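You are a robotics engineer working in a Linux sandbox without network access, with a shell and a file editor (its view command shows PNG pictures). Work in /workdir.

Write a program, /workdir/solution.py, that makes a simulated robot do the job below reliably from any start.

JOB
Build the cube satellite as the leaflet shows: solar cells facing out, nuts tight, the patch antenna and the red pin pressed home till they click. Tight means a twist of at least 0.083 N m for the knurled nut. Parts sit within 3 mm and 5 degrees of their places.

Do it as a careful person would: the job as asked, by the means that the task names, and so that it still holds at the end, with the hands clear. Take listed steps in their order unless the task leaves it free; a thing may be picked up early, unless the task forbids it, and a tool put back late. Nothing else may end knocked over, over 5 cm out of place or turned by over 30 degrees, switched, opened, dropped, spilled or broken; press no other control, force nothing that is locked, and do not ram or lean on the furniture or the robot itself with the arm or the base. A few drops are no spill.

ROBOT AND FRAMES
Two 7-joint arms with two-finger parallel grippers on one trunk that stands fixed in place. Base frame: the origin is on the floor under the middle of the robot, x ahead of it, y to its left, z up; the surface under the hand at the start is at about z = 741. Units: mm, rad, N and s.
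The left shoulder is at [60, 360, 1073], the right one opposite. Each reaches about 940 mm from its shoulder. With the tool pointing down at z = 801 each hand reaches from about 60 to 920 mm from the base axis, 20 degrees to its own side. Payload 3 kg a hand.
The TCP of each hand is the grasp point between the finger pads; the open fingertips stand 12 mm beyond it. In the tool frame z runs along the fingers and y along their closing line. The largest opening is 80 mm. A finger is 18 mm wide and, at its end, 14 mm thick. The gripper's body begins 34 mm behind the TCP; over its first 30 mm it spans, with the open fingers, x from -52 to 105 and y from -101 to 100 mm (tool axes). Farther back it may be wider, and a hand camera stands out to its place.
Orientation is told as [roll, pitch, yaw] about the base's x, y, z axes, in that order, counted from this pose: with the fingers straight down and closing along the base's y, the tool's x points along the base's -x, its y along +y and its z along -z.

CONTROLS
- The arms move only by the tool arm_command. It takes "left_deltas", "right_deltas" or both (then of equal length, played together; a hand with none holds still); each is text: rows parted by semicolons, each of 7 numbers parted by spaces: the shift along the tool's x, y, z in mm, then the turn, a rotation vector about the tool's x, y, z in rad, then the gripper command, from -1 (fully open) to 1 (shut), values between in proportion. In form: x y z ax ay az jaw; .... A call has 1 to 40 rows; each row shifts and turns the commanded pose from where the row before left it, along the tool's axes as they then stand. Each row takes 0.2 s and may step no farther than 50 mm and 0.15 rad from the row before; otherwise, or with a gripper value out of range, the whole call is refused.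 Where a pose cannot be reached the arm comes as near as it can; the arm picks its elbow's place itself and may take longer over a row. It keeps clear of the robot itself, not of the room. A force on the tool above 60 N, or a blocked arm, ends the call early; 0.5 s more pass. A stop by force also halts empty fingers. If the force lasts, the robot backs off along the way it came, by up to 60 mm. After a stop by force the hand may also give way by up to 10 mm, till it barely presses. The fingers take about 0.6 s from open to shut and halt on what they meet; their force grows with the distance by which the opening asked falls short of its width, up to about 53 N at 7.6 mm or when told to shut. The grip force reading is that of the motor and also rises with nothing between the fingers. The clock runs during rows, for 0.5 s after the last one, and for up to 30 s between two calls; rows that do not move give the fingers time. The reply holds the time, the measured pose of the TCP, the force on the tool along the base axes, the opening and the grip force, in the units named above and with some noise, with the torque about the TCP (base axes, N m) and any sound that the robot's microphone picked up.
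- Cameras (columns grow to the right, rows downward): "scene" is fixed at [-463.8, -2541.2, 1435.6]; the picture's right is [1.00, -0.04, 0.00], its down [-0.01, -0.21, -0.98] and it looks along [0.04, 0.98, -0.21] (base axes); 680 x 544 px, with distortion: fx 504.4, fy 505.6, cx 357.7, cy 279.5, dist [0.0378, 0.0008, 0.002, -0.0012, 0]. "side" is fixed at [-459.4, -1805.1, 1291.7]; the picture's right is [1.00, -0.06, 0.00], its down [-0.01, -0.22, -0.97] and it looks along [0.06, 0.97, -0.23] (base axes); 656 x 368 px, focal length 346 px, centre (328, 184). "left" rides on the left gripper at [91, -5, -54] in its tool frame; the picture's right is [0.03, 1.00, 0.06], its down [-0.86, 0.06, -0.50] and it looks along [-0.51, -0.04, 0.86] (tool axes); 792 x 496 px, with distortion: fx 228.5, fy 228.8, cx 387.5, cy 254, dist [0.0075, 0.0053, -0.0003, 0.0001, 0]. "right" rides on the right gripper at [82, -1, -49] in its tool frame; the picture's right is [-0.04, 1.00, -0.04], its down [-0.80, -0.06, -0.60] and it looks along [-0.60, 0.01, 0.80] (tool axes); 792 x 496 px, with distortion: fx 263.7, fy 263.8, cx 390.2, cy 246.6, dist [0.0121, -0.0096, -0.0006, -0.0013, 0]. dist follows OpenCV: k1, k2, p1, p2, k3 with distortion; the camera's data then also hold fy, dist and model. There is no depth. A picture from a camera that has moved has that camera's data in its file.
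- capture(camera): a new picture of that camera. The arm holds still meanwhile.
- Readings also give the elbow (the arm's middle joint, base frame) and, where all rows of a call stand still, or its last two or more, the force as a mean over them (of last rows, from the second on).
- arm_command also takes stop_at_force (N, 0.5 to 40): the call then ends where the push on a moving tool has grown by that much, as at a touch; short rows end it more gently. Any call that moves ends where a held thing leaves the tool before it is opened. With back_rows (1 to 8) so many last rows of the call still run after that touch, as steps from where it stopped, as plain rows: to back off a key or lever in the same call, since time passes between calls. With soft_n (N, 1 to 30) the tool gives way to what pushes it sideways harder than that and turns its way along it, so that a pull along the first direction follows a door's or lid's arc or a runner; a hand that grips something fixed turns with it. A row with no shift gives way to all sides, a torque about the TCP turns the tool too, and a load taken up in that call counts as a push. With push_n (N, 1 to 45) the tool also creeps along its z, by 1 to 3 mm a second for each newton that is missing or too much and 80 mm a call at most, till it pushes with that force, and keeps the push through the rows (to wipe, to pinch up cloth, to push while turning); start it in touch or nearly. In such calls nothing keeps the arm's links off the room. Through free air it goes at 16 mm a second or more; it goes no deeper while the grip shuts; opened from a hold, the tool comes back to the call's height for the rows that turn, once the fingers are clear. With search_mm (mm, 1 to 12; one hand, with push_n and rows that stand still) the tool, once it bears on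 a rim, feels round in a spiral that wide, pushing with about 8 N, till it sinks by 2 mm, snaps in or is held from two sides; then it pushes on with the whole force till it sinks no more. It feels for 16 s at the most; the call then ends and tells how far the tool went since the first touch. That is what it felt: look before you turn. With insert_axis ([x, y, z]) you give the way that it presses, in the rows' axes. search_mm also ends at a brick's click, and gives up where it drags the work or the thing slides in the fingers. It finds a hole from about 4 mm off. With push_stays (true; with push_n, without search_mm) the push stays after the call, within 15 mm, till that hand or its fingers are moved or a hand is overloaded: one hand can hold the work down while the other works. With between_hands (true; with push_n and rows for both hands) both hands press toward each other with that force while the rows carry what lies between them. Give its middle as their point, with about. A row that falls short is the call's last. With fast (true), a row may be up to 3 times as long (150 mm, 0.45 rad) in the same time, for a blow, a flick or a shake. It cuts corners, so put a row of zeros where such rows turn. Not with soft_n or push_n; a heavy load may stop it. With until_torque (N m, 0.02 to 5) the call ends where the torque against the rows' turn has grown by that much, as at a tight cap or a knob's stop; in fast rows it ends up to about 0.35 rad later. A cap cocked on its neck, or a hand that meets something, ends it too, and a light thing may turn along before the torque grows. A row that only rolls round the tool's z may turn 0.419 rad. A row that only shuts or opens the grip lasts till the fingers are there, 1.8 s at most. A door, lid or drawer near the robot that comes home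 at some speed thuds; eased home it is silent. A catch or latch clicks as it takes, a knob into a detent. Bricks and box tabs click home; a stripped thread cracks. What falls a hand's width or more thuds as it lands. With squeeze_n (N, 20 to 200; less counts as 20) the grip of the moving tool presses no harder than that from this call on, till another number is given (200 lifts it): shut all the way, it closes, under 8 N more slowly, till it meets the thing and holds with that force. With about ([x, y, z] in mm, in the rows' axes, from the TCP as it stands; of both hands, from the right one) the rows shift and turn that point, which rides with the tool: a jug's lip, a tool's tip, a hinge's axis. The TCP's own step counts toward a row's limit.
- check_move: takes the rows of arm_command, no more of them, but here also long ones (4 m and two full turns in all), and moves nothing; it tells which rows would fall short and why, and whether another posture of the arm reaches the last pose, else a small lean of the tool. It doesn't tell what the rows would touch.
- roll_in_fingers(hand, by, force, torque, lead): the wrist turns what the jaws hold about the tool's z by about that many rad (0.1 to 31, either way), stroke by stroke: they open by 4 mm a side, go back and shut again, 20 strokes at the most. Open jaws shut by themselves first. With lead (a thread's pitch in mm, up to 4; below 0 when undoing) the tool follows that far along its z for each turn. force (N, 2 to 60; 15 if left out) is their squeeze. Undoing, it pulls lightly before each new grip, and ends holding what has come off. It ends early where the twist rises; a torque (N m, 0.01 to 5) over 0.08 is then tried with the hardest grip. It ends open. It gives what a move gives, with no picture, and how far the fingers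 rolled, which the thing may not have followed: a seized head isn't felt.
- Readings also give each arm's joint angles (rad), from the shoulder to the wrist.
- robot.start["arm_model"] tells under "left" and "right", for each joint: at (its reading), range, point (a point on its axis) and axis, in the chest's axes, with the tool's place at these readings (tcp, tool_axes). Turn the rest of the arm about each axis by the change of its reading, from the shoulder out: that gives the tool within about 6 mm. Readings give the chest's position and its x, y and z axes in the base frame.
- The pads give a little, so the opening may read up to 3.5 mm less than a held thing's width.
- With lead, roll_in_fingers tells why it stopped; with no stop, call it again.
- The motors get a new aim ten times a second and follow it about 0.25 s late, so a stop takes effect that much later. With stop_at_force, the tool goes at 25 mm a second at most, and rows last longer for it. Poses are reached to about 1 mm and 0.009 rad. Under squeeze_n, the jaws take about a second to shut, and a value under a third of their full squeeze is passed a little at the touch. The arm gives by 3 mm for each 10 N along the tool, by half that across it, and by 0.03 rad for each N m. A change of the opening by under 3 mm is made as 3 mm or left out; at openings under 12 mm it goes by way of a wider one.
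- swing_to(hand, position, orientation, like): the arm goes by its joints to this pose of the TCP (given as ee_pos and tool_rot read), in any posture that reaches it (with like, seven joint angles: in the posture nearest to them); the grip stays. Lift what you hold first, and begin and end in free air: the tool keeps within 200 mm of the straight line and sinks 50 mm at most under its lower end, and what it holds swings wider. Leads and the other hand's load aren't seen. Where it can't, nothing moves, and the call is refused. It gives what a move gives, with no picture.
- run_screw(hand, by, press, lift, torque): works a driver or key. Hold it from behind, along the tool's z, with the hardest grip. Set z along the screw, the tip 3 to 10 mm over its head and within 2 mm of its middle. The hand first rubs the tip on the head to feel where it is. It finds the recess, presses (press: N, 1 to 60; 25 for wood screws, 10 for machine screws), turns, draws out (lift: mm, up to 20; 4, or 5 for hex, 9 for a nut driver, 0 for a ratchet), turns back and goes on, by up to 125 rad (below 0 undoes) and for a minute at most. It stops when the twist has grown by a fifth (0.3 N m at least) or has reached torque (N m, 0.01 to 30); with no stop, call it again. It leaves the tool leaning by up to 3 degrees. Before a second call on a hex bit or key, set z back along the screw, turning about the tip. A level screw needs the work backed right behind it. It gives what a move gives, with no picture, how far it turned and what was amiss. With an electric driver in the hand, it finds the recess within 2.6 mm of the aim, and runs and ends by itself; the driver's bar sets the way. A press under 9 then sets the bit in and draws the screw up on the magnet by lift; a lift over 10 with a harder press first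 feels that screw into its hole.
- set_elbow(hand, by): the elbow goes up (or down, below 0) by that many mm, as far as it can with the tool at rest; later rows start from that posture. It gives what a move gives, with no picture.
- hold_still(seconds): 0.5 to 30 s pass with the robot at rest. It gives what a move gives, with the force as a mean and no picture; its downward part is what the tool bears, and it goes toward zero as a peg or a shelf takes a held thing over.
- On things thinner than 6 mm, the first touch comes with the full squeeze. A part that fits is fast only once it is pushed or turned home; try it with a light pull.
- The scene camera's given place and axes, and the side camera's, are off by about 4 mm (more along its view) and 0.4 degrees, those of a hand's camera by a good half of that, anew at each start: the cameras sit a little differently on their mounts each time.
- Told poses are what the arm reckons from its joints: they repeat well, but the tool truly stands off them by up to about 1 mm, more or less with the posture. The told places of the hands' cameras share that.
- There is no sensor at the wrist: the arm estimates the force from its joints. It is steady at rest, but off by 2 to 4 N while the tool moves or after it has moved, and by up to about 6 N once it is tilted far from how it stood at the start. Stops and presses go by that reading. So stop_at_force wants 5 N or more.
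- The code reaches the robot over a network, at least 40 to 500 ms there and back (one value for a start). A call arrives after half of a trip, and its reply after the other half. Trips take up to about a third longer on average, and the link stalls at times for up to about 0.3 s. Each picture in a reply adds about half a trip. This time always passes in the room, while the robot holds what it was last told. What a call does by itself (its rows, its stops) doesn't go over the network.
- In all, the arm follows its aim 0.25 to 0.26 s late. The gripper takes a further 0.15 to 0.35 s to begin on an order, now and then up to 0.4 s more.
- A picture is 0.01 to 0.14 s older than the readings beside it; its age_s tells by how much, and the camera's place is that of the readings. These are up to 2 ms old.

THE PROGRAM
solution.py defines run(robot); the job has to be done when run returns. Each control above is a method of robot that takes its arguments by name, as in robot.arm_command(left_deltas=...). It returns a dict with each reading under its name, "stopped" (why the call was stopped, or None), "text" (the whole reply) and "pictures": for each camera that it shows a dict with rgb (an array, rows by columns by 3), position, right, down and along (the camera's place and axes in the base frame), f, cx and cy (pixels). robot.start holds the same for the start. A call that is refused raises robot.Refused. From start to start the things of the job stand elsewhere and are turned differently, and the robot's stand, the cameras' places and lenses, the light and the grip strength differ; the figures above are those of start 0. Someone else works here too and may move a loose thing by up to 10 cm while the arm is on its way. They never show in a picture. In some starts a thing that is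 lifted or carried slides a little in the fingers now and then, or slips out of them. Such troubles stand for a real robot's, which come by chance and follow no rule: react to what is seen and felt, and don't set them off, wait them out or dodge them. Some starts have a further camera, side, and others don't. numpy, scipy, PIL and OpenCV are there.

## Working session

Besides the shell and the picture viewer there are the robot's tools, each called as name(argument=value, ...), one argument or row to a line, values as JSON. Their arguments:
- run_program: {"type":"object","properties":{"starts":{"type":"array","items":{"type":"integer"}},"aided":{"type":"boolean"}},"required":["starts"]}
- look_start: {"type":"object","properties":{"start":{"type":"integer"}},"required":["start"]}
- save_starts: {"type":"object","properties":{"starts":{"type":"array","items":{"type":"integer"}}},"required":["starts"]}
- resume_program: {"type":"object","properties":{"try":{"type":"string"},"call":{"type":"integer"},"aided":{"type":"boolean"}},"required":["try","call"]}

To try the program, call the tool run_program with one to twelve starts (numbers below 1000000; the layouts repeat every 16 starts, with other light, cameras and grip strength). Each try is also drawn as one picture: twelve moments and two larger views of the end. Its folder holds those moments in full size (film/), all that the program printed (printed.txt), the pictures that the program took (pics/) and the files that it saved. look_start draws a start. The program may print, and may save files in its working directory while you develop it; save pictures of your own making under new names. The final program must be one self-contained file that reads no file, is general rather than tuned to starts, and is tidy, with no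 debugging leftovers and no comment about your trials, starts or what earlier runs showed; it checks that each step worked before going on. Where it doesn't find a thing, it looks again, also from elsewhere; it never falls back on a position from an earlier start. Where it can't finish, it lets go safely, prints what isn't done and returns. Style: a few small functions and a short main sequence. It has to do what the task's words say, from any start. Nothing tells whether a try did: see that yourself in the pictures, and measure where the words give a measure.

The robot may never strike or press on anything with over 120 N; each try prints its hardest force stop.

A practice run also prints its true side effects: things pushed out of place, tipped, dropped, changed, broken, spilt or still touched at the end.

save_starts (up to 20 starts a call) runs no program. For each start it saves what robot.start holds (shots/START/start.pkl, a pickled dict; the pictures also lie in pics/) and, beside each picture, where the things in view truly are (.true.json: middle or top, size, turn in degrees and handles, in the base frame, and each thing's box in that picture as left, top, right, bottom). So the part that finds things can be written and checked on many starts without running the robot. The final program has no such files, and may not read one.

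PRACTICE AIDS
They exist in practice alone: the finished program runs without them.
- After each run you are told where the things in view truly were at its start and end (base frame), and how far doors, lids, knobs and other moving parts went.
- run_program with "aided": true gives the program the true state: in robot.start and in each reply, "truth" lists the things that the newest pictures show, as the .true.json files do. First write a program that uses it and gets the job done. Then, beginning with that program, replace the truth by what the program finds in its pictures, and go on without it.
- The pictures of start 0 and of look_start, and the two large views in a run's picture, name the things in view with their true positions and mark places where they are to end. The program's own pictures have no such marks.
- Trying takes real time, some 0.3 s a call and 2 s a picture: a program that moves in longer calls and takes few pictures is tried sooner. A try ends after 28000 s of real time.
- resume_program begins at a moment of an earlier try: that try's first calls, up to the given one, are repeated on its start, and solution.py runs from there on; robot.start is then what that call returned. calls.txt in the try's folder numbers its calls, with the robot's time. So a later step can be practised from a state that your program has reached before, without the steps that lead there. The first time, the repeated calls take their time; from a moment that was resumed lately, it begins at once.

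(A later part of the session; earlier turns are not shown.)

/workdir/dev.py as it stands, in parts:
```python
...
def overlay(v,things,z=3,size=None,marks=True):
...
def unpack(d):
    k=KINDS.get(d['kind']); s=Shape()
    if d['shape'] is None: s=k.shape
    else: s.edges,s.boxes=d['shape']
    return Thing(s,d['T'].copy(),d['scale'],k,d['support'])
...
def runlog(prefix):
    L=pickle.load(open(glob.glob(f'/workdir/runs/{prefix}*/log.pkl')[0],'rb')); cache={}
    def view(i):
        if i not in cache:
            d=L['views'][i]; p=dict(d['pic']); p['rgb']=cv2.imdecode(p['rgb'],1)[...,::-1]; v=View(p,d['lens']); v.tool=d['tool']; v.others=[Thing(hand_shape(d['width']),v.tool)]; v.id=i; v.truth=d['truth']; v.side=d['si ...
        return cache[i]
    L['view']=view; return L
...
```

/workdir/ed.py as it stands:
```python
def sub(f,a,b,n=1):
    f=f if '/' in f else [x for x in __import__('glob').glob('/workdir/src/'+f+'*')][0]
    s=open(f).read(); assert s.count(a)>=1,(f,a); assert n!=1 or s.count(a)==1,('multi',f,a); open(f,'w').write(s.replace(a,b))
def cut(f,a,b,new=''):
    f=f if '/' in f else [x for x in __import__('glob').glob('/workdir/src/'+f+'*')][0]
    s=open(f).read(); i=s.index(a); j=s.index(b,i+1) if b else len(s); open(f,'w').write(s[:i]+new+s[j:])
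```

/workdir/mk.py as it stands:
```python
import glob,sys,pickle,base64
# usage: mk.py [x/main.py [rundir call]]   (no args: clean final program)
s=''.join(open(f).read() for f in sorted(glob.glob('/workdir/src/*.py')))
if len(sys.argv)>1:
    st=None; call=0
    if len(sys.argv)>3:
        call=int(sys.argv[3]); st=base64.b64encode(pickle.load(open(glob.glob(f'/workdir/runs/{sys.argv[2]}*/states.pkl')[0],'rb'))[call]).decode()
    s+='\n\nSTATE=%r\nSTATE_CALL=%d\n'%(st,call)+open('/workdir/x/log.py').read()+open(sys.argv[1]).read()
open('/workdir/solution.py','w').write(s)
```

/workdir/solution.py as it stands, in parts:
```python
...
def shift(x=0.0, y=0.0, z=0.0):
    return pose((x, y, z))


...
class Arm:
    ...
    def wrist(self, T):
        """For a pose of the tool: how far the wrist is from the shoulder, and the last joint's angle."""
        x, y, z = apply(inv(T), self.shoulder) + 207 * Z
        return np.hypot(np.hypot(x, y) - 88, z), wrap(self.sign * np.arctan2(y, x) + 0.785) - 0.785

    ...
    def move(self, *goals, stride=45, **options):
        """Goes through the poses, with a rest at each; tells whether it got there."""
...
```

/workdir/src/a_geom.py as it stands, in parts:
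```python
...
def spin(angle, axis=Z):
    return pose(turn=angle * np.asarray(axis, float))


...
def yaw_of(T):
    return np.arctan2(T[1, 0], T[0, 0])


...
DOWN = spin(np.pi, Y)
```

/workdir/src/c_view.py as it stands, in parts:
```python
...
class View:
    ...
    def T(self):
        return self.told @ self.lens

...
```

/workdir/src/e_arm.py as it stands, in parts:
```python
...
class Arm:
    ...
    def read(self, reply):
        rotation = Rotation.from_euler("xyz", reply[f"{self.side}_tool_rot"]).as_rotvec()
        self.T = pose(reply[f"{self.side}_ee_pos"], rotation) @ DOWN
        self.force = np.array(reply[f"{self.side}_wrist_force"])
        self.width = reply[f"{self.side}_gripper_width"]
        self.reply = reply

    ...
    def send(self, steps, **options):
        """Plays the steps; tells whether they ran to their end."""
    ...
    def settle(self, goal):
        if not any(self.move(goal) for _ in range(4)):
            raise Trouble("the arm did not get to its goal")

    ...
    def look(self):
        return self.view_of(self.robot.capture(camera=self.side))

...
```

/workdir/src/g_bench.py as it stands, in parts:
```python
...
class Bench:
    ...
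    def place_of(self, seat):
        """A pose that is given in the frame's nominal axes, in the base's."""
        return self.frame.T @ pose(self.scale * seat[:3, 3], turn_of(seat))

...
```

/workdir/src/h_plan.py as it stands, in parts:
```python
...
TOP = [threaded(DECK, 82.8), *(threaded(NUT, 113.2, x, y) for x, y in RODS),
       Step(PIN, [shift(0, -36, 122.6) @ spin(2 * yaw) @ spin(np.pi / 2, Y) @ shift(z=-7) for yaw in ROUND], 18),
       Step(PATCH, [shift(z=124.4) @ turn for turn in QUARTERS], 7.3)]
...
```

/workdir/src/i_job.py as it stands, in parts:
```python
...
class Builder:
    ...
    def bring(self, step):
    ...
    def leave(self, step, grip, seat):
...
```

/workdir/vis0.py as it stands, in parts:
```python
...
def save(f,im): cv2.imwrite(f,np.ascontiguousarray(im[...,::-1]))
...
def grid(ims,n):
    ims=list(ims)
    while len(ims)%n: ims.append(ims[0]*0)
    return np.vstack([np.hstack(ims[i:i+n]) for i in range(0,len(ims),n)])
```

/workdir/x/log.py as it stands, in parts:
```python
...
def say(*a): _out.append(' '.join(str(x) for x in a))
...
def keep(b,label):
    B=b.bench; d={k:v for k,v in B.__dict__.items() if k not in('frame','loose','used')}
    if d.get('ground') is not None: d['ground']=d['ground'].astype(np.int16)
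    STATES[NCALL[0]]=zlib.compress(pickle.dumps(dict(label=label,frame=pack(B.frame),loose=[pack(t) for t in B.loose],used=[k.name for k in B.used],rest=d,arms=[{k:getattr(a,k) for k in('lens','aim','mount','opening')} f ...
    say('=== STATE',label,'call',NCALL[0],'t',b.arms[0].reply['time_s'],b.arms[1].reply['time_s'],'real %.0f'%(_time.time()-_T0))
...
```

```bash
cd /workdir && grep -E "force': 12|inspect|leave|ound|STATE step11" runs/013_start22/log.txt | tr -s ' ' | sed "s/{'stop_at_force': 12}//; s/stopped in row//" | cut -c1-130; cat > ov.py <<'E'
from dev import *
# ov.py RUN size cols items ; item = fit index (overlay) | vN (whole view) | cN (fit, no marks)
L=runlog(sys.argv[1]); n=int(sys.argv[2]); ims=[]
for a in sys.argv[4:]:
    if a[0]=='v': im=L['view'](int(a[1:])).rgb[::-1,::-1]; h,w=im.shape[:2]; ims.append(cv2.resize(im[:,(w-h)//2:(w+h)//2],(n,n))); continue
    f=L['fits'][int(a.lstrip('c'))]; v=L['view'](f['views'][-1]); v.others=v.others[:1]+[unpack(o) for o in f['others']]; ims.append(overlay(v,[unpack(f['thing'])],size=n,marks=a[0]!='c'))
save('v/t.png',grid(ims,int(sys.argv[3])))
E
```

```text
 fit 6 inspect battery board [17] sup 0.75 at [687.68 39.06 888. ] -87.6 moved [-0.07 -0.03 -0.09] [ 0.03 0.02 -0.02]
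#41 l arm_  [688.3 38.9 846.1] F [-0.3 -0.8 0.6] Tz 0.1 w 35.5 63.8 
 fit 9 leave battery board [18] sup 0.78 at [688.3 38.84 769.92] -87.7 moved [ 0.25 0.53 -0.55] [-0.07 -0.01 0.24]
 fit 12 inspect spacer bar [20] sup 0.66 at [686.02 69.72 887.79] -88.2 moved [ 0.23 0.99 -0.11] [-0.11 0.02 -0.21]
#55 r arm_  [685.9 69.5 837.7] F [ 0.3 -1.1 0.9] Tz 0.03 w 4.4 63.6 
 fit 15 leave spacer bar [21] sup 0.67 at [687.02 69.67 773.03] -87.9 moved [-0.7 -0.15 1.07] [ 0.02 -0.1 0.02]
 fit 18 inspect spacer bar [23] sup 0.64 at [693.27 7.92 888.62] -87.5 moved [-0.07 0.24 0.06] [-0.01 -0. 0.1 ]
#68 r arm_  [692.1 7.8 837.3] F [-0.9 -0.6 1.5] Tz 0.04 w 4.6 64.6 
 fit 21 leave spacer bar [24] sup 0.78 at [692.43 7.7 771.53] -87.7 moved [ 0.6 -0.58 -0.43] [ 0.21 0.08 -0.26]
 fit 24 inspect computer board [26] sup 0.64 at [687.55 38.05 888.61] -87.5 moved [-0.03 -0.17 -0.06] [-0.02 0.06 -0.12]
#82 l arm_  [687.7 39.1 855.9] F [-1. 1.2 -1.1] Tz -0.07 w 32.5 64.3 
 fit 27 leave computer board [27] sup 0.79 at [687.72 39.48 797.99] -88.1 moved [-0.33 0.76 0.1 ] [-0.12 0.01 -0.16]
 fit 30 inspect spacer bar [29] sup 0.62 at [686.04 69.34 887.3 ] -88.2 moved [0.19 0.49 0. ] [-0.09 0. -0.17]
#96 r arm_  [686.2 69.4 838.4] F [-0.5 -0.2 1.5] Tz 0.02 w 4.6 63.9 
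 fit 33 leave spacer bar [30] sup 0.71 at [686.8 69.44 800.16] -88.0 moved [-0.26 0.14 0.79] [-0.11 -0.02 -0.06]
 fit 36 inspect spacer bar [32] sup 0.69 at [692.55 8.77 889.72] -88.2 moved [ 0.18 -0.25 0.08] [-0.04 0.01 -0.19]
#109 r arm_  [692.8 8.7 837.7] F [-0.3 -0.8 1.1] Tz 0.0 w 4.4 63.9 
 fit 39 leave spacer bar [33] sup 0.68 at [692.89 9.12 799.68] -87.5 moved [-0.5 0.27 0.32] [-0.12 -0.09 0.22]
 fit 42 inspect radio board [35] sup 0.83 at [688.44 39.07 888.78] -87.3 moved [ 0.06 0.12 -0.19] [0.12 0.03 0.02]
#123 l arm_  [687.3 39.2 843. ] F [ 0.1 -1.5 5.4] Tz 0.03 w 34.0 63.8 
 fit 45 leave radio board [36] sup 0.83 at [686.94 39.41 825.62] -87.4 moved [ 0.43 -0.45 0.33] [ 0.09 -0. 0.19]
 fit 54 inspect solar panel [39] sup 0.60 at [644.28 38.58 881.59] -87.5 moved [-0.03 0.03 -0.01] [ 0.06 -0. -0.04]
#139 r arm_  [644.6 37.1 852.8] F [-0.6 -0.4 6.2] Tz -0.06 w 0.6 63.6 
 fit 57 leave solar panel [40] sup 0.48 at [645.95 36.71 765.16] -88.0 moved [0.07 1.65 0.15] [-0.52 0.02 -0.67]
 fit 66 inspect solar panel [43] sup 0.68 at [689.47 -4.73 881.56] 3.1 moved [-0.24 -0.31 0.01] [-0.03 -0.02 0.6 ]
#154 r arm_  [691.2 -4.1 857.7] F [-2.6 -2.2 9.2] Tz 0.02 w 0.4 63.7 
 fit 69 leave solar panel [44] sup 0.51 at [689.5 -4.46 765.3 ] 2.9 moved [-0.02 0.4 0.29] [ 0.13 -0. 0.18]
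 fit 78 inspect solar panel [47] sup 0.68 at [730.4 41.68 881.93] 92.9 moved [-0.13 0.33 -0.01] [-0.01 -0.03 -0.05]
#169 r arm_  [731.8 40.3 858.4] F [-0.3 -0.6 2.3] Tz -0.02 w 0.4 64.2  4 (right hand): FORCE
 fit 81 leave solar panel [48] sup 0.66 at [732.55 40.72 765.55] 92.6 moved [-0. -1.29 0.54] [ 0.64 -0.01 -0.26]
 fit 90 inspect solar panel [51] sup 0.55 at [686.17 81.61 881.35] -177.2 moved [ 0.1 0.09 -0.01] [ 0.08 0.01 -0.06]
#184 r arm_  [686.5 82.1 853. ] F [-0.6 0.2 5.2] Tz 0.12 w 0.6 63.9 
 fit 93 leave solar panel [52] sup 0.60 at [685.93 81.73 764.8 ] -177.3 moved [ 0.01 -0.14 -0.21] [ 0.1 0. -0.08]
 fit 96 inspect antenna deck [54] sup 0.69 at [688.67 38.07 888.48] -87.2 moved [-0.18 -0.25 -0.18] [0. 0.06 0.04]
#198 l arm_  [688.7 38.7 883.9] F [-1.5 -0.8 1. ] Tz 0.16 w 37.4 63.9 
 fit 99 leave antenna deck [55] sup 0.82 at [688.54 39.2 827.58] -87.6 moved [-0.24 0.38 0.8 ] [ 0.01 0.04 -0.07]
=== STATE step11 call 202 t 485.9 461.2 real 501
```

```bash
cd /workdir && python3 ov.py 013 360 4 v39 v43 v52 v55; cat > x/m5.py <<'E'
def main(b):
    B=b.bench; R=b.robot
    for i,step in enumerate(TOP[1:3]):
        grip,seat,load=b.bring(step); a=grip.arm; say('nut z',(a.T@load.T)[2,3],'seat',B.place_of(seat)[2,3]); a.look(); truth('nut'); keep(b,'on%d'%i)
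        if i==0:
            for k in range(3):
                a.read(R.roll_in_fingers(hand=a.side,by=12,force=20,torque=0.12,lead=1)); v=a.look(); truth('nut','frame')
        else:
            for k in range(4):
                a.send([spin(.4)]*4,push_n=5,until_torque=.15); a.grip(grip.opening); a.send([spin(-.4)]*4); a.look(); truth('nut','frame'); a.grip(0)
        a.aim=a.T; b.leave(step,grip,seat); keep(b,'nut%d'%i)
_t=truth
def truth(*n):
    TRUTH[0]=[t for t in TRUTH[0] if t['centre'][2]>790]; _t(*n)
E
python3 mk.py x/m5.py 013 202
```

```text
(no output)
```

View /workdir/v/t.png

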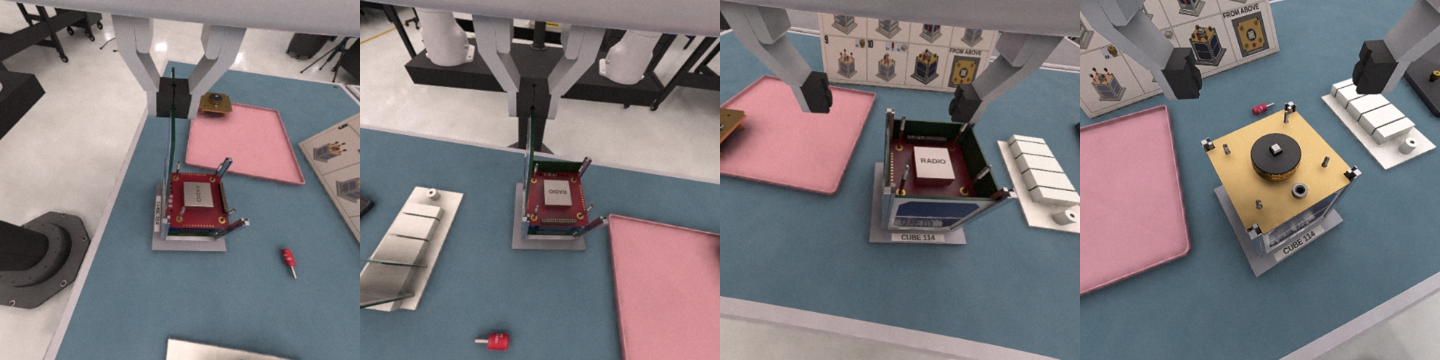

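resume_program(
  try="013_start22",
  call=202,
  aided=true,
)

```text
start 22: the program ran to its end; ended at 731 s after 55 calls; force stops 0; side effects: none; picture: runs/014_start22/film.png
truly, at the start (base frame, mm): satellite frame middle [688.0, 39.0, 809.0], turned -88.0 degrees; battery board middle [886.0, 323.0, 767.0], turned -74.0 degrees; spacer bar middle [830.0, -350.0, 767.0], turned 102.0 degrees; spacer bar middle [809.0, -387.0, 767.0], turned 66.0 degrees; computer board middle [889.0, 186.0, 767.0], turned -55.0 degrees; spacer bar middle [782.0, -433.0, 767.0], turned -88.0 degrees; spacer bar middle [805.0, -471.0, 767.0], turned -55.0 degrees; radio board middle [747.0, 202.0, 761.0], turned -33.0 degrees; antenna deck middle [764.0, 367.0, 776.0], turned -2.0 degrees; solar panel middle [715.0, -170.0, 798.0], turned -94.0 degrees; solar panel middle [747.0, -172.0, 798.0], turned -94.0 degrees; solar panel middle [780.0, -174.0, 798.0], turned -94.0 degrees; solar panel middle [812.0, -177.0, 798.0], turned -94.0 degrees; knurled nut middle [762.0, -332.0, 762.0], turned -23.0 degrees; knurled nut middle [750.0, -363.0, 762.0], turned 69.0 degrees; knurled nut middle [737.0, -391.0, 762.0], turned 107.0 degrees
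truly, at the end (base frame, mm): satellite frame middle [683.0, 30.0, 809.0], turned -74.0 degrees; battery board middle [683.0, 29.0, 784.0], turned -74.0 degrees; radio board middle [684.0, 30.0, 833.0], turned -74.0 degrees; antenna deck middle [683.0, 30.0, 850.0], turned -74.0 degrees; solar panel middle [641.0, 18.0, 809.0], turned -74.0 degrees; solar panel middle [695.0, -12.0, 809.0], turned 16.0 degrees; knurled nut middle [762.0, -332.0, 762.0], turned -23.0 degrees; knurled nut middle [750.0, -363.0, 762.0], turned 69.0 degrees; knurled nut middle [722.0, 9.0, 866.0], turned 26.0 degrees; knurled nut middle [702.0, 67.0, 863.0], turned 78.0 degrees; patch antenna middle [678.0, -373.0, 759.0], turned 75.0 degrees; safety pin middle [851.0, -29.0, 756.0], turned -90.0 degrees; panel rack middle [740.0, -172.0, 761.0], turned -94.0 degrees; pink kit tray middle [826.0, 269.0, 756.0], turned -97.0 degrees; leaflet middle [1081.0, 58.0, 874.0], turned -88.0 degrees; black kit tray middle [766.0, -393.0, 756.0], turned -111.0 degrees
```

```bash
cd /workdir; grep -v "view\|follow" runs/014_start22/log.txt | tr -s ' ' | cut -c1-480 | head -70
```

```text
#203 l arm_ [ 420.6 480.6 1079.8] F [-0.4 -2. 0.4] Tz 0.0 w 80.0 0.2 
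#204 r arm_ [ 728.4 -441.8 820.7] F [-1.1 1. 0.2] Tz -0.09 w 44.7 0.1 
#206 r arm_ [ 727.2 -440.8 800.6] F [-1.3 0.2 1.4] Tz -0.01 w 22.7 0.0 
#207 r arm_ {'stop_at_force': 10} [ 728. -441.3 775.9] F [-1. 0.7 0.3] Tz -0.09 w 22.7 0.1 
#208 r arm_ [ 728. -441.2 776. ] F [-1. 0.7 0.4] Tz -0.1 w 13.2 63.8 
#209 r arm_ [714.5 70.1 909.9] F [-0.3 0.9 -0.5] Tz -0.03 w 13.2 64.2 
 fit 2 inspect knurled nut [1] sup 0.63 at [714.64 70.82 887.78] -87.4 moved [ 0. -0.24 -0.04] [-0.01 -0.01 -0. ]
#211 r arm_ [714.6 69.8 894.2] F [-0.1 0.8 0.2] Tz -0.01 w 13.2 64.1 
#212 r arm_ {'stop_at_force': 12} [715. 70.1 880.9] F [-0.8 0.2 3.2] Tz 0.04 w 13.2 63.7 stopped in row 2 (right hand): FORCE
nut z 858.9426796123372 seat 854.9225319843669
=== STATE on0 call 213 t 491.0 512.6 real 372
#214 r roll {'by': 12, 'force': 20, 'torque': 0.12, 'lead': 1} [714.4 70.6 880.1] F [-0.2 -0.1 0.6] Tz -0.03 w 22.9 0.1 fingers rolled: 12.008 | strokes: 6
 true satellite frame [687.0, 39.0, 809.0] -87.0 0 [749.0, 868.0]
#216 r roll {'by': 12, 'force': 20, 'torque': 0.12, 'lead': 1} [714.3 69.9 879.2] F [0.2 0.5 0.9] Tz 0.03 w 22.9 0.2 fingers rolled: 12.008 | strokes: 5
 true satellite frame [687.0, 38.0, 809.0] -88.0 0 [749.0, 868.0]
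#218 r roll {'by': 12, 'force': 20, 'torque': 0.12, 'lead': 1} [714.9 68.8 878.1] F [ 0.2 1. -1.6] Tz 0.09 w 23.5 0.1 fingers rolled: 8.343 | strokes: 6 | stopped: the twist at the wrist rose to the torque asked for
 true satellite frame [687.0, 38.0, 809.0] -88.0 0 [749.0, 868.0]
#220 r arm_ [714.9 68.8 878.1] F [ 0. 1. -1.4] Tz 0.09 w 23.5 0.0 
#221 r arm_ [714.4 69. 928.1] F [0.1 1.4 1.3] Tz 0.02 w 23.5 0.1 
#222 r arm_ [714.5 68.9 927.9] F [0.3 1.4 1.2] Tz 0.03 w 80.0 0.1 
 fit 5 leave knurled nut [6] sup 0.72 at [715.64 68.91 854.23] -87.5 moved [ 1.38 0.61 -0.7 ] [-0.1 0.11 0. ]
=== STATE nut0 call 223 t 491.0 671.6 real 826
#224 r arm_ [ 739.1 -391.8 821.1] F [-0.2 -1. 2. ] Tz -0.03 w 44.9 0.1 
#226 r arm_ [ 737.1 -392.8 800.7] F [0.7 1.3 1.3] Tz -0.05 w 23.1 0.1 
#227 r arm_ {'stop_at_force': 10} [ 736.7 -393.1 776.1] F [-0.9 1.1 1.7] Tz 0.0 w 23.1 0.1 
#228 r arm_ [ 736.7 -393.1 776.2] F [-0.8 1.3 1.6] Tz 0.0 w 13.0 64.0 
#229 r arm_ [720.4 9.1 910.9] F [-0.1 0.7 -0.3] Tz 0.02 w 13.0 64.3 
 fit 8 inspect knurled nut [8] sup 0.48 at [721.68 9.32 888.75] -87.2 moved [-0.15 0.75 0.1 ] [-0.03 -0.01 0. ]
#231 r arm_ [718.9 7.3 894.3] F [-0.2 0.7 1.3] Tz -0.15 w 13.0 64.3 
#232 r arm_ {'stop_at_force': 12} [719.3 7.3 881.1] F [-2.6 -1.1 9.5] Tz 0.03 w 13.0 64.1 
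nut z 859.0839616314383 seat 854.9224686654327
 true knurled nut [720.0, 8.0, 867.0] 19.0 0 [859.0, 875.0]
=== STATE on1 call 233 t 491.0 692.8 real 846
#234 r arm_ {'push_n': 5, 'until_torque': 0.15} [719.8 6.9 881. ] F [1.1 2. 4.8] Tz -0.01 w 13.0 63.4 
#235 r arm_ [719.8 6.9 881. ] F [-1.1 1.2 1.5] Tz 0.0 w 23.1 0.1 
#236 r arm_ [719.3 7.6 879.3] F [0.1 0.8 2.3] Tz 0.02 w 23.1 0.6 
 true satellite frame [687.0, 37.0, 809.0] -89.0 0 [749.0, 868.0]
 true knurled nut [719.0, 6.0, 866.0] -72.0 0 [859.0, 874.0]
#238 r arm_ [719.3 7.4 879.3] F [1.8 0.1 2. ] Tz 0.04 w 13.7 64.2 
#239 r arm_ {'push_n': 5, 'until_torque': 0.15} [719.3 7.1 879.1] F [-1. 0.4 4.8] Tz -0.1 w 13.7 64.0 
#240 r arm_ [719.3 6.9 876.7] F [-0.3 0.2 2.3] Tz -0.04 w 22.7 0.0 
#241 r arm_ [719.7 6.5 876.9] F [0.7 1.7 0.4] Tz -0.03 w 22.5 0.0 
 true satellite frame [686.0, 38.0, 809.0] -89.0 0 [749.0, 868.0]
 true knurled nut [718.0, 8.0, 866.0] -166.0 0 [858.0, 874.0]
#243 r arm_ [719.7 7. 876.6] F [-0.2 0.3 0.7] Tz 0.02 w 13.4 64.1 
#244 r arm_ {'push_n': 5, 'until_torque': 0.15} [719.9 6.2 876.4] F [-1.7 -1.7 3. ] Tz -0.09 w 13.4 63.5 
#245 r arm_ [719.9 6.2 876.4] F [ 0.2 0.9 -0.5] Tz -0.1 w 22.5 0.1 
#246 r arm_ [719.3 7.8 873.7] F [-1.2 1.5 2.9] Tz -0.06 w 22.5 0.0 
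 true satellite frame [684.0, 32.0, 809.0] -77.0 0 [749.0, 868.0]
 true knurled nut [722.0, 9.0, 866.0] 114.0 0 [858.0, 874.0]
#248 r arm_ [719.3 7. 873.7] F [0.4 1.5 0.6] Tz -0.01 w 13.7 64.2 
#249 r arm_ {'push_n': 5, 'until_torque': 0.15} [720.5 6.9 873.7] F [1.8 0.2 3.9] Tz -0.05 w 13.7 63.8 
#250 r arm_ [720.5 6.9 873.7] F [-0.6 1.4 0.3] Tz -0.03 w 22.7 0.0 
#251 r arm_ [719.3 7.9 870.6] F [-0.8 1.1 2.4] Tz -0.07 w 22.7 0.2 
 true satellite frame [684.0, 27.0, 809.0] -75.0 0 [749.0, 868.0]
 true knurled nut [722.0, 5.0, 866.0] 26.0 0 [858.0, 874.0]
#253 r arm_ [719.5 7.4 870.5] F [0.1 1. 1.3] Tz -0.01 w 13.7 64.0 
#254 r arm_ [719.5 7.4 870.4] F [-0.9 2.1 1.3] Tz -0.01 w 22.7 0.0 
#255 r arm_ [718.9 7.2 920. ] F [ 0. 0.9 -0.7] Tz -0.02 w 22.7 0.1 
#256 r arm_ [719. 7.3 919.9] F [ 0.1 1. -0.7] Tz -0.02 w 79.6 0.0 
 fit 11 leave knurled nut [14] sup 0.80 at [720.81 7.86 859.74] -88.4 moved [-0.27 0.84 4.81] [-0.15 -0.03 0. ]
=== STATE nut1 call 257 t 491.0 730.5 real 951
```

```bash
cd /workdir && ls -l --time-style=full-iso runs/009_*/{solution.py,data.pkl} | awk '{print substr($7,1,8),substr($9,10)}' | sort | tr '\n' ';'
cat > x/m6.py <<'E'
def yaw():
    t=[t for t in TRUTH[0] if 'nut' in t['name'] and t['centre'][2]>790]; f=[t for t in TRUTH[0] if 'frame' in t['name']]
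    say('   nut',[(x['yaw'],x['foot_top_z']) for x in t],'frame',[(x['centre'],x['yaw']) for x in f],'t',A.reply['time_s'],'real %.0f'%(_time.time()-_T0))
def main(b):
    global A
    B=b.bench; R=b.robot; a=A=b.arms[1]; a.opening=0
    say([l for l in R.start['text'].split('\n') if 'allow' in l],a.wrist(a.T),a.reply['right_joint angles'])
    a.grip(22); a.move(shift(z=1.5)@a.aim); j=a.reply['right_joint angles'][6]
    a.send([spin(-.4)]*3); say(a.wrist(a.T),a.reply['right_joint angles']); a.look(); yaw()
    for k in range(9):
        a.grip(0,squeeze_n=20); ok=a.send([shift(z=.045)@spin(.4)]*8,until_torque=.1); a.grip(21); a.send([shift(z=-.0)@spin(-.4)]*8) if ok else 0; a.look(); yaw()
        if not ok: break
    for tq in .12,.12,.16,.2,.3,.5:
        a.read(R.roll_in_fingers(hand=a.side,by=8 if tq<.13 else 1.5,force=20,torque=tq,lead=.75)); a.look(); yaw()
E
python3 mk.py x/m6.py 014 233; head -3 runs/014_start22/calls.txt | cut -c1-150; tail -2 runs/014_start22/calls.txt | cut -c1-150
```

```text
05:51:25 start20/solution.py;05:51:25 start28/solution.py;05:51:26 start22/solution.py;05:51:26 start29/solution.py;05:52:06 start23/solution.py;05:52:08 start20/data.pkl;05:52:08 start21/solution.py;05:52:08 start25/solution.py;05:52:09 start28/data.pkl;05:52:09 start30/solution.py;05:52:13 start29/data.pkl;05:52:16 start22/data.pkl;05:52:46 start27/solution.py;05:52:49 start24/solution.py;05:52:52 start19/solution.py;05:52:53 start30/data.pkl;05:52:53 start31/solution.py;05:52:58 start23/data.pkl;05:52:58 start25/data.pkl;05:52:59 start21/data.pkl;05:53:31 start24/data.pkl;05:53:33 start19/data.pkl;05:53:33 start27/data.pkl;05:53:38 start31/data.pkl;1 2.9 s arm_command
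2 5.0 s arm_command
3 5.4 s capture
256 730.5 s arm_command
257 730.9 s capture
```

resume_program(
  try="014_start22",
  call=233,
  aided=true,
)

```text
start 22: the program ran to its end; ended at 740 s after 25 calls; force stops 0; side effects: none; picture: runs/015_start22/film.png
truly, at the start (base frame, mm): satellite frame middle [688.0, 39.0, 809.0], turned -88.0 degrees; battery board middle [886.0, 323.0, 767.0], turned -74.0 degrees; spacer bar middle [830.0, -350.0, 767.0], turned 102.0 degrees; spacer bar middle [809.0, -387.0, 767.0], turned 66.0 degrees; computer board middle [889.0, 186.0, 767.0], turned -55.0 degrees; spacer bar middle [782.0, -433.0, 767.0], turned -88.0 degrees; spacer bar middle [805.0, -471.0, 767.0], turned -55.0 degrees; radio board middle [747.0, 202.0, 761.0], turned -33.0 degrees; antenna deck middle [764.0, 367.0, 776.0], turned -2.0 degrees; solar panel middle [715.0, -170.0, 798.0], turned -94.0 degrees; solar panel middle [747.0, -172.0, 798.0], turned -94.0 degrees; solar panel middle [780.0, -174.0, 798.0], turned -94.0 degrees; solar panel middle [812.0, -177.0, 798.0], turned -94.0 degrees; knurled nut middle [762.0, -332.0, 762.0], turned -23.0 degrees; knurled nut middle [750.0, -363.0, 762.0], turned 69.0 degrees; knurled nut middle [737.0, -391.0, 762.0], turned 107.0 degrees
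truly, at the end (base frame, mm): satellite frame middle [686.0, 41.0, 809.0], turned -91.0 degrees; antenna deck middle [686.0, 41.0, 850.0], turned -91.0 degrees; solar panel middle [642.0, 42.0, 809.0], turned -91.0 degrees; solar panel middle [685.0, -3.0, 809.0], turned -1.0 degrees; solar panel middle [687.0, 84.0, 809.0], turned 179.0 degrees; knurled nut middle [762.0, -332.0, 762.0], turned -23.0 degrees; knurled nut middle [750.0, -363.0, 762.0], turned 69.0 degrees; knurled nut middle [737.0, -391.0, 762.0], turned 107.0 degrees; knurled nut middle [714.0, 71.0, 863.0], turned 56.0 degrees; patch antenna middle [678.0, -373.0, 759.0], turned 75.0 degrees; safety pin middle [851.0, -29.0, 756.0], turned -90.0 degrees
```

```bash
cd /workdir; grep -v "view\|follow" runs/015_start22/log.txt | tr -s ' ' | grep -v "squeeze_n\|arm_ \[" | cut -c1-300 | head -70
```

```text
[] (np.float64(686.6008706860121), np.float64(1.788163667971407)) [1.67, 1.295, -1.251, 1.011, 1.162, 1.492, 1.415]
(np.float64(687.6498780156559), np.float64(0.5845417909895901)) [1.653, 1.255, -1.182, 1.007, 1.087, 1.463, 0.227]
 nut [(56.0, [855.0, 871.0])] frame [([686.0, 41.0, 809.0], -91.0)] t 704.1 real 498
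#239 r arm_ {'until_torque': 0.1} [406. 323.5 916.4] F [ 0.5 0. -1. ] Tz -0.05 w 0.0 36.5 right hand out of reach, approached as far as the arm can: row 5 (row 5: joint 7 at its end (1 is at the shoulder); short by 0.0 mm and 0.122 rad)
 nut [(56.0, [855.0, 871.0])] frame [([686.0, 41.0, 809.0], -91.0)] t 713.3 real 504
#244 r arm_ {'until_torque': 0.1} [406. 324.1 915.3] F [ 0. -0.3 -0.3] Tz -0.04 w 0.0 0.1 stopped in row 3 (right hand): the torque grew by the amount asked; the commanded pose is now the measured one
 nut [(56.0, [855.0, 871.0])] frame [([686.0, 41.0, 809.0], -91.0)] t 719.6 real 508
#247 r roll {'by': 8, 'force': 20, 'torque': 0.12, 'lead': 0.75} [406.1 324. 915.6] F [0.8 1.2 0.7] Tz -0.07 w 0.0 0.0 fingers rolled: 0.0 | strokes: 0 | stopped: the jaws are shut, and hold nothing
 nut [(56.0, [855.0, 871.0])] frame [([686.0, 41.0, 809.0], -91.0)] t 723.9 real 510
#249 r roll {'by': 8, 'force': 20, 'torque': 0.12, 'lead': 0.75} [406.1 324. 915.6] F [0.9 1.1 0.6] Tz -0.07 w 0.0 0.1 fingers rolled: 0.0 | strokes: 0 | stopped: the jaws are shut, and hold nothing
 nut [(56.0, [855.0, 871.0])] frame [([686.0, 41.0, 809.0], -91.0)] t 727.0 real 512
#251 r roll {'by': 1.5, 'force': 20, 'torque': 0.16, 'lead': 0.75} [406.1 324. 915.6] F [0.8 1.3 0.5] Tz -0.07 w 0.0 0.1 fingers rolled: 0.0 | strokes: 0 | stopped: the jaws are shut, and hold nothing
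 nut [(56.0, [855.0, 871.0])] frame [([686.0, 41.0, 809.0], -91.0)] t 730.1 real 514
#253 r roll {'by': 1.5, 'force': 20, 'torque': 0.2, 'lead': 0.75} [406.1 324. 915.6] F [0.9 1.3 0.7] Tz -0.07 w 0.0 0.0 fingers rolled: 0.0 | strokes: 0 | stopped: the jaws are shut, and hold nothing
 nut [(56.0, [855.0, 871.0])] frame [([686.0, 41.0, 809.0], -91.0)] t 733.2 real 517
#255 r roll {'by': 1.5, 'force': 20, 'torque': 0.3, 'lead': 0.75} [406.1 324. 915.6] F [0.9 1.2 0.6] Tz -0.07 w 0.0 0.0 fingers rolled: 0.0 | strokes: 0 | stopped: the jaws are shut, and hold nothing
 nut [(56.0, [855.0, 871.0])] frame [([686.0, 41.0, 809.0], -91.0)] t 736.3 real 519
#257 r roll {'by': 1.5, 'force': 20, 'torque': 0.5, 'lead': 0.75} [406.1 324. 915.6] F [0.8 1.3 0.6] Tz -0.08 w 0.0 0.0 fingers rolled: 0.0 | strokes: 0 | stopped: the jaws are shut, and hold nothing
 nut [(56.0, [855.0, 871.0])] frame [([686.0, 41.0, 809.0], -91.0)] t 739.4 real 521
```

```bash
cd /workdir; cat > x/m6.py <<'E'
def yaw():
    t=[t for t in TRUTH[0] if 'nut' in t['name'] and t['centre'][2]>790]; f=[t for t in TRUTH[0] if 'frame' in t['name']]
    say('   nut',[(x['yaw'],x['foot_top_z']) for x in t],'frame',[(x['centre'],x['yaw']) for x in f],'t',A.reply['time_s'],'real %.0f'%(_time.time()-_T0),'tool %.0f'%np.degrees(yaw_of(A.T)),'j7',A.reply['right_joint angles'][6])
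def main(b):
    global A
    B=b.bench; R=b.robot; grip,seat,load=b.bring(TOP[1]); a=A=grip.arm
    a.grip(22); a.move(shift(z=1)@a.aim); n=int((a.wrist(a.T)[1]+2.6)/.4)
    a.send([spin(-.4)]*n+[np.eye(4)]); a.look(); yaw()
    for k in range(6):
        a.grip(0,squeeze_n=20); ok=a.send([shift(z=.045)@spin(.4)]*10); a.grip(21); a.send([spin(-.4)]*10); a.look(); yaw()
    a.send([spin(.4)]*4)
    for tq in .12,.12,.12,.16,.2,.25,.3,.4,.6:
        a.read(R.roll_in_fingers(hand=a.side,by=10 if tq<.13 else 1.5,force=20,torque=tq,lead=.75)); a.look(); yaw()
E
python3 mk.py x/m6.py 013 202
```

```text
(no output)
```

resume_program(
  try="013_start22",
  call=202,
  aided=true,
)

```text
start 22: the program ran to its end; ended at 614 s after 63 calls; force stops 0; side effects: none; picture: runs/016_start22/film.png
truly, at the start (base frame, mm): satellite frame middle [688.0, 39.0, 809.0], turned -88.0 degrees; battery board middle [886.0, 323.0, 767.0], turned -74.0 degrees; spacer bar middle [830.0, -350.0, 767.0], turned 102.0 degrees; spacer bar middle [809.0, -387.0, 767.0], turned 66.0 degrees; computer board middle [889.0, 186.0, 767.0], turned -55.0 degrees; spacer bar middle [782.0, -433.0, 767.0], turned -88.0 degrees; spacer bar middle [805.0, -471.0, 767.0], turned -55.0 degrees; radio board middle [747.0, 202.0, 761.0], turned -33.0 degrees; antenna deck middle [764.0, 367.0, 776.0], turned -2.0 degrees; solar panel middle [715.0, -170.0, 798.0], turned -94.0 degrees; solar panel middle [747.0, -172.0, 798.0], turned -94.0 degrees; solar panel middle [780.0, -174.0, 798.0], turned -94.0 degrees; solar panel middle [812.0, -177.0, 798.0], turned -94.0 degrees; knurled nut middle [762.0, -332.0, 762.0], turned -23.0 degrees; knurled nut middle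 [750.0, -363.0, 762.0], turned 69.0 degrees; knurled nut middle [737.0, -391.0, 762.0], turned 107.0 degrees
truly, at the end (base frame, mm): satellite frame middle [745.0, 9.0, 809.0], turned -117.0 degrees; antenna deck middle [745.0, 9.0, 850.0], turned -117.0 degrees; solar panel middle [706.0, 28.0, 809.0], turned -117.0 degrees; solar panel middle [726.0, -30.0, 809.0], turned -27.0 degrees; solar panel middle [765.0, 48.0, 809.0], turned 153.0 degrees; knurled nut middle [762.0, -332.0, 762.0], turned -23.0 degrees; knurled nut middle [750.0, -363.0, 762.0], turned 69.0 degrees; knurled nut middle [737.0, -391.0, 762.0], turned 107.0 degrees; knurled nut middle [784.0, 24.0, 867.0], turned 69.0 degrees; patch antenna middle [678.0, -373.0, 759.0], turned 75.0 degrees; safety pin middle [851.0, -29.0, 756.0], turned -90.0 degrees; pink kit tray middle [826.0, 269.0, 756.0], turned -97.0 degrees; panel rack middle [740.0, -172.0, 761.0], turned -94.0 degrees; leaflet middle [1081.0, 58.0, 874.0], turned -88.0 degrees
```

```bash
cd /workdir; grep -v "view\|follow" runs/016_start22/log.txt | tr -s ' ' | grep -v "squeeze_n\|w 2[0-9]\.[0-9] 0.[0-9] $" | cut -c1-260 | tail -n +7
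```

```text
#212 r arm_ {'stop_at_force': 12} [715. 69.6 880.3] F [-1.7 -0.1 9.1] Tz -0.07 w 13.4 64.3 
 nut [(145.0, [859.0, 875.0])] frame [([699.0, 28.0, 809.0], -97.0)] t 518.5 real 43 tool -3 j7 -2.527
#218 r arm_ [715.8 69.7 876.7] F [-0.3 1.5 0.4] Tz -0.1 w 0.0 28.7 
 nut [(75.0, [859.0, 874.0])] frame [([739.0, 6.0, 809.0], -111.0)] t 529.0 real 75 tool -2 j7 -2.527
#223 r arm_ [715. 69.6 875.9] F [-0.6 -0.1 0.1] Tz 0.06 w 0.0 0.2 
 nut [(70.0, [859.0, 874.0])] frame [([744.0, 8.0, 809.0], -115.0)] t 539.6 real 88 tool -3 j7 -2.536
#228 r arm_ [715.5 69.4 876.1] F [-1.9 0.5 0.3] Tz -0.07 w 0.0 0.1 
 nut [(70.0, [859.0, 874.0])] frame [([744.0, 9.0, 809.0], -116.0)] t 550.4 real 96 tool -3 j7 -2.527
#233 r arm_ [715.4 69.7 876. ] F [0.6 1. 0.1] Tz -0.03 w 0.0 0.1 
 nut [(69.0, [859.0, 874.0])] frame [([745.0, 9.0, 809.0], -117.0)] t 560.8 real 104 tool -2 j7 -2.525
#238 r arm_ [715.1 69.8 876.3] F [-0.4 1.3 1.4] Tz 0.14 w 0.0 0.1 
 nut [(69.0, [859.0, 874.0])] frame [([745.0, 9.0, 809.0], -117.0)] t 571.5 real 110 tool -2 j7 -2.527
#243 r arm_ [715. 70. 875.9] F [1.7 1. 1.4] Tz -0.03 w 0.0 0.0 
 nut [(69.0, [859.0, 874.0])] frame [([745.0, 9.0, 809.0], -117.0)] t 582.3 real 116 tool -3 j7 -2.536
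#248 r roll {'by': 10, 'force': 20, 'torque': 0.12, 'lead': 0.75} [715.2 69.5 876.5] F [ 0.1 0.4 -1.2] Tz -0.16 w 0.0 0.0 fingers rolled: 0.0 | strokes: 0 | stopped: the jaws are shut, and hold nothing
 nut [(69.0, [859.0, 874.0])] frame [([745.0, 9.0, 809.0], -117.0)] t 588.3 real 120 tool -95 j7 -1.019
#250 r roll {'by': 10, 'force': 20, 'torque': 0.12, 'lead': 0.75} [715.2 69.5 876.5] F [ 0.3 0.4 -1.2] Tz -0.15 w 0.0 0.0 fingers rolled: 0.0 | strokes: 0 | stopped: the jaws are shut, and hold nothing
 nut [(69.0, [859.0, 874.0])] frame [([745.0, 9.0, 809.0], -117.0)] t 591.4 real 122 tool -95 j7 -1.019
#252 r roll {'by': 10, 'force': 20, 'torque': 0.12, 'lead': 0.75} [715.2 69.5 876.5] F [ 0.2 0.3 -1.2] Tz -0.15 w 0.0 0.0 fingers rolled: 0.0 | strokes: 0 | stopped: the jaws are shut, and hold nothing
 nut [(69.0, [859.0, 874.0])] frame [([745.0, 9.0, 809.0], -117.0)] t 594.4 real 124 tool -95 j7 -1.019
#254 r roll {'by': 1.5, 'force': 20, 'torque': 0.16, 'lead': 0.75} [715.2 69.5 876.5] F [ 0. 0.5 -1.3] Tz -0.16 w 0.0 0.0 fingers rolled: 0.0 | strokes: 0 | stopped: the jaws are shut, and hold nothing
 nut [(69.0, [859.0, 874.0])] frame [([745.0, 9.0, 809.0], -117.0)] t 597.5 real 126 tool -95 j7 -1.019
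#256 r roll {'by': 1.5, 'force': 20, 'torque': 0.2, 'lead': 0.75} [715.2 69.5 876.5] F [ 0.1 0.4 -1.3] Tz -0.16 w 0.0 0.1 fingers rolled: 0.0 | strokes: 0 | stopped: the jaws are shut, and hold nothing
 nut [(69.0, [859.0, 874.0])] frame [([745.0, 9.0, 809.0], -117.0)] t 600.6 real 129 tool -95 j7 -1.019
#258 r roll {'by': 1.5, 'force': 20, 'torque': 0.25, 'lead': 0.75} [715.2 69.5 876.5] F [ 0.1 0.5 -1.2] Tz -0.15 w 0.0 0.0 fingers rolled: 0.0 | strokes: 0 | stopped: the jaws are shut, and hold nothing
 nut [(69.0, [859.0, 874.0])] frame [([745.0, 9.0, 809.0], -117.0)] t 603.6 real 131 tool -95 j7 -1.019
#260 r roll {'by': 1.5, 'force': 20, 'torque': 0.3, 'lead': 0.75} [715.2 69.5 876.5] F [ 0.1 0.3 -1.2] Tz -0.16 w 0.0 0.0 fingers rolled: 0.0 | strokes: 0 | stopped: the jaws are shut, and hold nothing
 nut [(69.0, [859.0, 874.0])] frame [([745.0, 9.0, 809.0], -117.0)] t 606.8 real 133 tool -95 j7 -1.019
#262 r roll {'by': 1.5, 'force': 20, 'torque': 0.4, 'lead': 0.75} [715.2 69.5 876.5] F [ 0.1 0.3 -1.3] Tz -0.14 w 0.0 0.0 fingers rolled: 0.0 | strokes: 0 | stopped: the jaws are shut, and hold nothing
 nut [(69.0, [859.0, 874.0])] frame [([745.0, 9.0, 809.0], -117.0)] t 609.9 real 135 tool -95 j7 -1.019
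#264 r roll {'by': 1.5, 'force': 20, 'torque': 0.6, 'lead': 0.75} [715.2 69.5 876.5] F [ 0. 0.3 -1.3] Tz -0.15 w 0.0 0.0 fingers rolled: 0.0 | strokes: 0 | stopped: the jaws are shut, and hold nothing
 nut [(69.0, [859.0, 874.0])] frame [([745.0, 9.0, 809.0], -117.0)] t 613.0 real 137 tool -95 j7 -1.019
```

```bash
cd /workdir && python3 - <<'E'
from ed import *
sub('x/m6.py',"a.move(shift(z=1)@a.aim);","a.settle(shift(z=B.table+126*B.scale+14-a.aim[2,3])@a.aim);")
sub('x/m6.py',"for k in range(6):","for k in range(7):")
sub('x/m6.py',"shift(z=.045)","shift(z=.03)")
sub('x/m6.py',"lead=.75)); a.look(); yaw()","lead=.5)); a.look(); yaw()\n        if a.width<5: break")
E
python3 mk.py x/m6.py 013 202
```

```text
(no output)
```

resume_program(
  try="013_start22",
  call=202,
  aided=true,
)

```text
start 22: the program ran to its end; ended at 702 s after 57 calls; force stops 0; side effects: none; picture: runs/017_start22/film.png
truly, at the start (base frame, mm): satellite frame middle [688.0, 39.0, 809.0], turned -88.0 degrees; battery board middle [886.0, 323.0, 767.0], turned -74.0 degrees; spacer bar middle [830.0, -350.0, 767.0], turned 102.0 degrees; spacer bar middle [809.0, -387.0, 767.0], turned 66.0 degrees; computer board middle [889.0, 186.0, 767.0], turned -55.0 degrees; spacer bar middle [782.0, -433.0, 767.0], turned -88.0 degrees; spacer bar middle [805.0, -471.0, 767.0], turned -55.0 degrees; radio board middle [747.0, 202.0, 761.0], turned -33.0 degrees; antenna deck middle [764.0, 367.0, 776.0], turned -2.0 degrees; solar panel middle [715.0, -170.0, 798.0], turned -94.0 degrees; solar panel middle [747.0, -172.0, 798.0], turned -94.0 degrees; solar panel middle [780.0, -174.0, 798.0], turned -94.0 degrees; solar panel middle [812.0, -177.0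, 798.0], turned -94.0 degrees; knurled nut middle [762.0, -332.0, 762.0], turned -23.0 degrees; knurled nut middle [750.0, -363.0, 762.0], turned 69.0 degrees; knurled nut middle [737.0, -391.0, 762.0], turned 107.0 degrees
truly, at the end (base frame, mm): satellite frame middle [690.0, 47.0, 809.0], turned -88.0 degrees; antenna deck middle [690.0, 47.0, 850.0], turned -88.0 degrees; solar panel middle [646.0, 45.0, 809.0], turned -88.0 degrees; solar panel middle [692.0, 3.0, 809.0], turned 2.0 degrees; solar panel middle [733.0, 48.0, 809.0], turned 92.0 degrees; solar panel middle [688.0, 90.0, 809.0], turned -178.0 degrees; knurled nut middle [762.0, -332.0, 762.0], turned -23.0 degrees; knurled nut middle [750.0, -363.0, 762.0], turned 69.0 degrees; knurled nut middle [737.0, -391.0, 762.0], turned 107.0 degrees; knurled nut middle [716.0, 79.0, 863.0], turned 46.0 degrees; patch antenna middle [678.0, -373.0, 759.0], turned 75.0 degrees; safety pin middle [851.0, -29.0, 756.0], turned -90.0 degrees; pink kit tray middle [826.0, 269.0, 756.0], turned -97.0 degrees; panel rack middle [740.0, -172.0, 761.0], turned -94.0 degrees; leaflet middle [1081.0, 58.0, 874.0], turned -88.0 degrees
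```

```bash
cd /workdir; grep -v "view\|follow" runs/017_start22/log.txt | tr -s ' ' | grep -v "squeeze_n\|w 2[0-9]\.[0-9] 0.[0-9] $" | cut -c1-260 | tail -n +7
```

```text
#212 r arm_ [715.7 70.3 893.5] F [-0.3 0.6 0.8] Tz -0.04 w 13.4 64.3 
#213 r arm_ {'stop_at_force': 12} [715.3 70.7 880.3] F [-2.1 -1.2 10.3] Tz 0.09 w 13.4 63.6 
 nut [(159.0, [859.0, 875.0])] frame [([688.0, 39.0, 809.0], -88.0)] t 519.5 real 32 tool -3 j7 -2.536
#219 r arm_ [715.5 70. 880.7] F [1.5 0.8 1. ] Tz 0.04 w 13.4 18.5 
 nut [(-70.0, [858.0, 874.0])] frame [([688.0, 39.0, 809.0], -88.0)] t 529.7 real 52 tool -2 j7 -2.534
#224 r arm_ [715.9 69.6 880.9] F [0.6 1.9 0.9] Tz -0.04 w 13.7 16.7 
 nut [(61.0, [858.0, 874.0])] frame [([689.0, 39.0, 809.0], -88.0)] t 540.2 real 73 tool -3 j7 -2.543
#229 r arm_ [716.1 69.5 880.8] F [ 0.5 -1.3 -0.2] Tz -0.06 w 13.4 17.4 
 nut [(-168.0, [858.0, 873.0])] frame [([689.0, 39.0, 809.0], -88.0)] t 550.4 real 95 tool -2 j7 -2.536
#234 r arm_ [715.4 69.9 880.7] F [ 1.1 -0.9 0.9] Tz -0.09 w 13.9 18.2 
 nut [(-36.0, [857.0, 873.0])] frame [([688.0, 39.0, 809.0], -88.0)] t 560.5 real 116 tool -3 j7 -2.532
#239 r arm_ [716. 70.1 880.8] F [1.4 4.2 1.2] Tz -0.2 w 13.9 17.7 
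 nut [(95.0, [857.0, 872.0])] frame [([689.0, 39.0, 809.0], -89.0)] t 570.7 real 137 tool -2 j7 -2.532
#244 r arm_ [715.6 70. 880.8] F [ 1.5 -1.2 2.6] Tz 0.02 w 13.9 18.1 
 nut [(-132.0, [856.0, 872.0])] frame [([688.0, 40.0, 809.0], -88.0)] t 580.9 real 158 tool -2 j7 -2.546
#249 r arm_ [715.6 69.9 880.6] F [2.8 1.6 2. ] Tz -0.06 w 13.9 18.6 
 nut [(0.0, [856.0, 872.0])] frame [([688.0, 39.0, 809.0], -89.0)] t 590.9 real 179 tool -2 j7 -2.539
#254 r roll {'by': 10, 'force': 20, 'torque': 0.12, 'lead': 0.5} [716.1 69.9 881.3] F [-1.1 -0.6 -0.5] Tz -0.14 w 23.3 0.0 fingers rolled: 4.869 | strokes: 4 | stopped: the twist at the wrist rose to the torque asked for
 nut [(60.0, [855.0, 871.0])] frame [([688.0, 40.0, 809.0], -89.0)] t 622.8 real 246 tool 162 j7 0.777
#256 r roll {'by': 10, 'force': 20, 'torque': 0.12, 'lead': 0.5} [715.5 69.6 881.1] F [0. 0.1 3.4] Tz -0.09 w 22.9 0.0 fingers rolled: 2.705 | strokes: 3 | stopped: the twist at the wrist rose to the torque asked for
 nut [(52.0, [855.0, 871.0])] frame [([688.0, 39.0, 809.0], -90.0)] t 652.3 real 304 tool -121 j7 -0.468
#258 r roll {'by': 10, 'force': 20, 'torque': 0.12, 'lead': 0.5} [715.1 66.7 883.4] F [ 0.5 0.9 -0.7] Tz -0.07 w 0.0 36.7 fingers rolled: 5.725 | strokes: 4 | stopped: the grip shut on nothing
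 nut [(46.0, [855.0, 871.0])] frame [([690.0, 47.0, 809.0], -88.0)] t 701.6 real 423 tool -44 j7 -1.689
```

```bash
cd /workdir && cat > x/m6.py <<'E'
def yaw(*a):
    t=[t for t in TRUTH[0] if 'nut' in t['name'] and t['centre'][2]>790]; f=[t for t in TRUTH[0] if 'frame' in t['name']]
    say('   nut',*a,[(x['yaw'],x['foot_top_z']) for x in t],'frame',[(x['centre'],x['yaw']) for x in f],'t',A.reply['time_s'],'real %.0f'%(_time.time()-_T0),'z',A.T[2,3])
def stroke(a,n,da,sq,op):
    a.grip(0,squeeze_n=sq); a.send([spin(da)]*n+[np.eye(4)]*2); t1=a.reply['right_ft_torque'][2]; ff=a.reply['right_finger_force']; a.grip(op); t2=a.reply['right_ft_torque'][2]
    m=int(n*da/.41)+1; a.send([spin(-n*da/m)]*m); a.look(); yaw(sq,ff,'twist %.3f'%(t1-t2)); return t1-t2
def main(b):
    global A
    B=b.bench; R=b.robot; grip,seat,load=b.bring(TOP[1]); a=A=grip.arm
    a.grip(22); a.settle(shift(z=B.table+126.7*B.scale+12-a.aim[2,3])@a.aim); n=int((a.wrist(a.T)[1]+2.9)/.4)
    a.send([spin(-.4)]*n+[np.eye(4)]); a.aim=a.aim@spin(-.4*n); a.look(); yaw()
    for k in range(10):
        if abs(stroke(a,12,.4,20,21))>.06: break
    C=B.place_of(seat); rad=np.arctan2(*(C-B.frame.T)[1::-1,3])
    T=min([shift(*a.T[:2,3],a.aim[2,3])@spin(rad+h+.55)@DOWN for h in(0,np.pi)],key=lambda T:abs(a.wrist(T)[1]+1.2)); a.settle(T); a.settle(shift(z=-4)@T)
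    for sq in 20,20,27,35,45,200,200: stroke(a,5,.1,sq,21)
E
python3 mk.py x/m6.py 013 202
```

```text
(no output)
```

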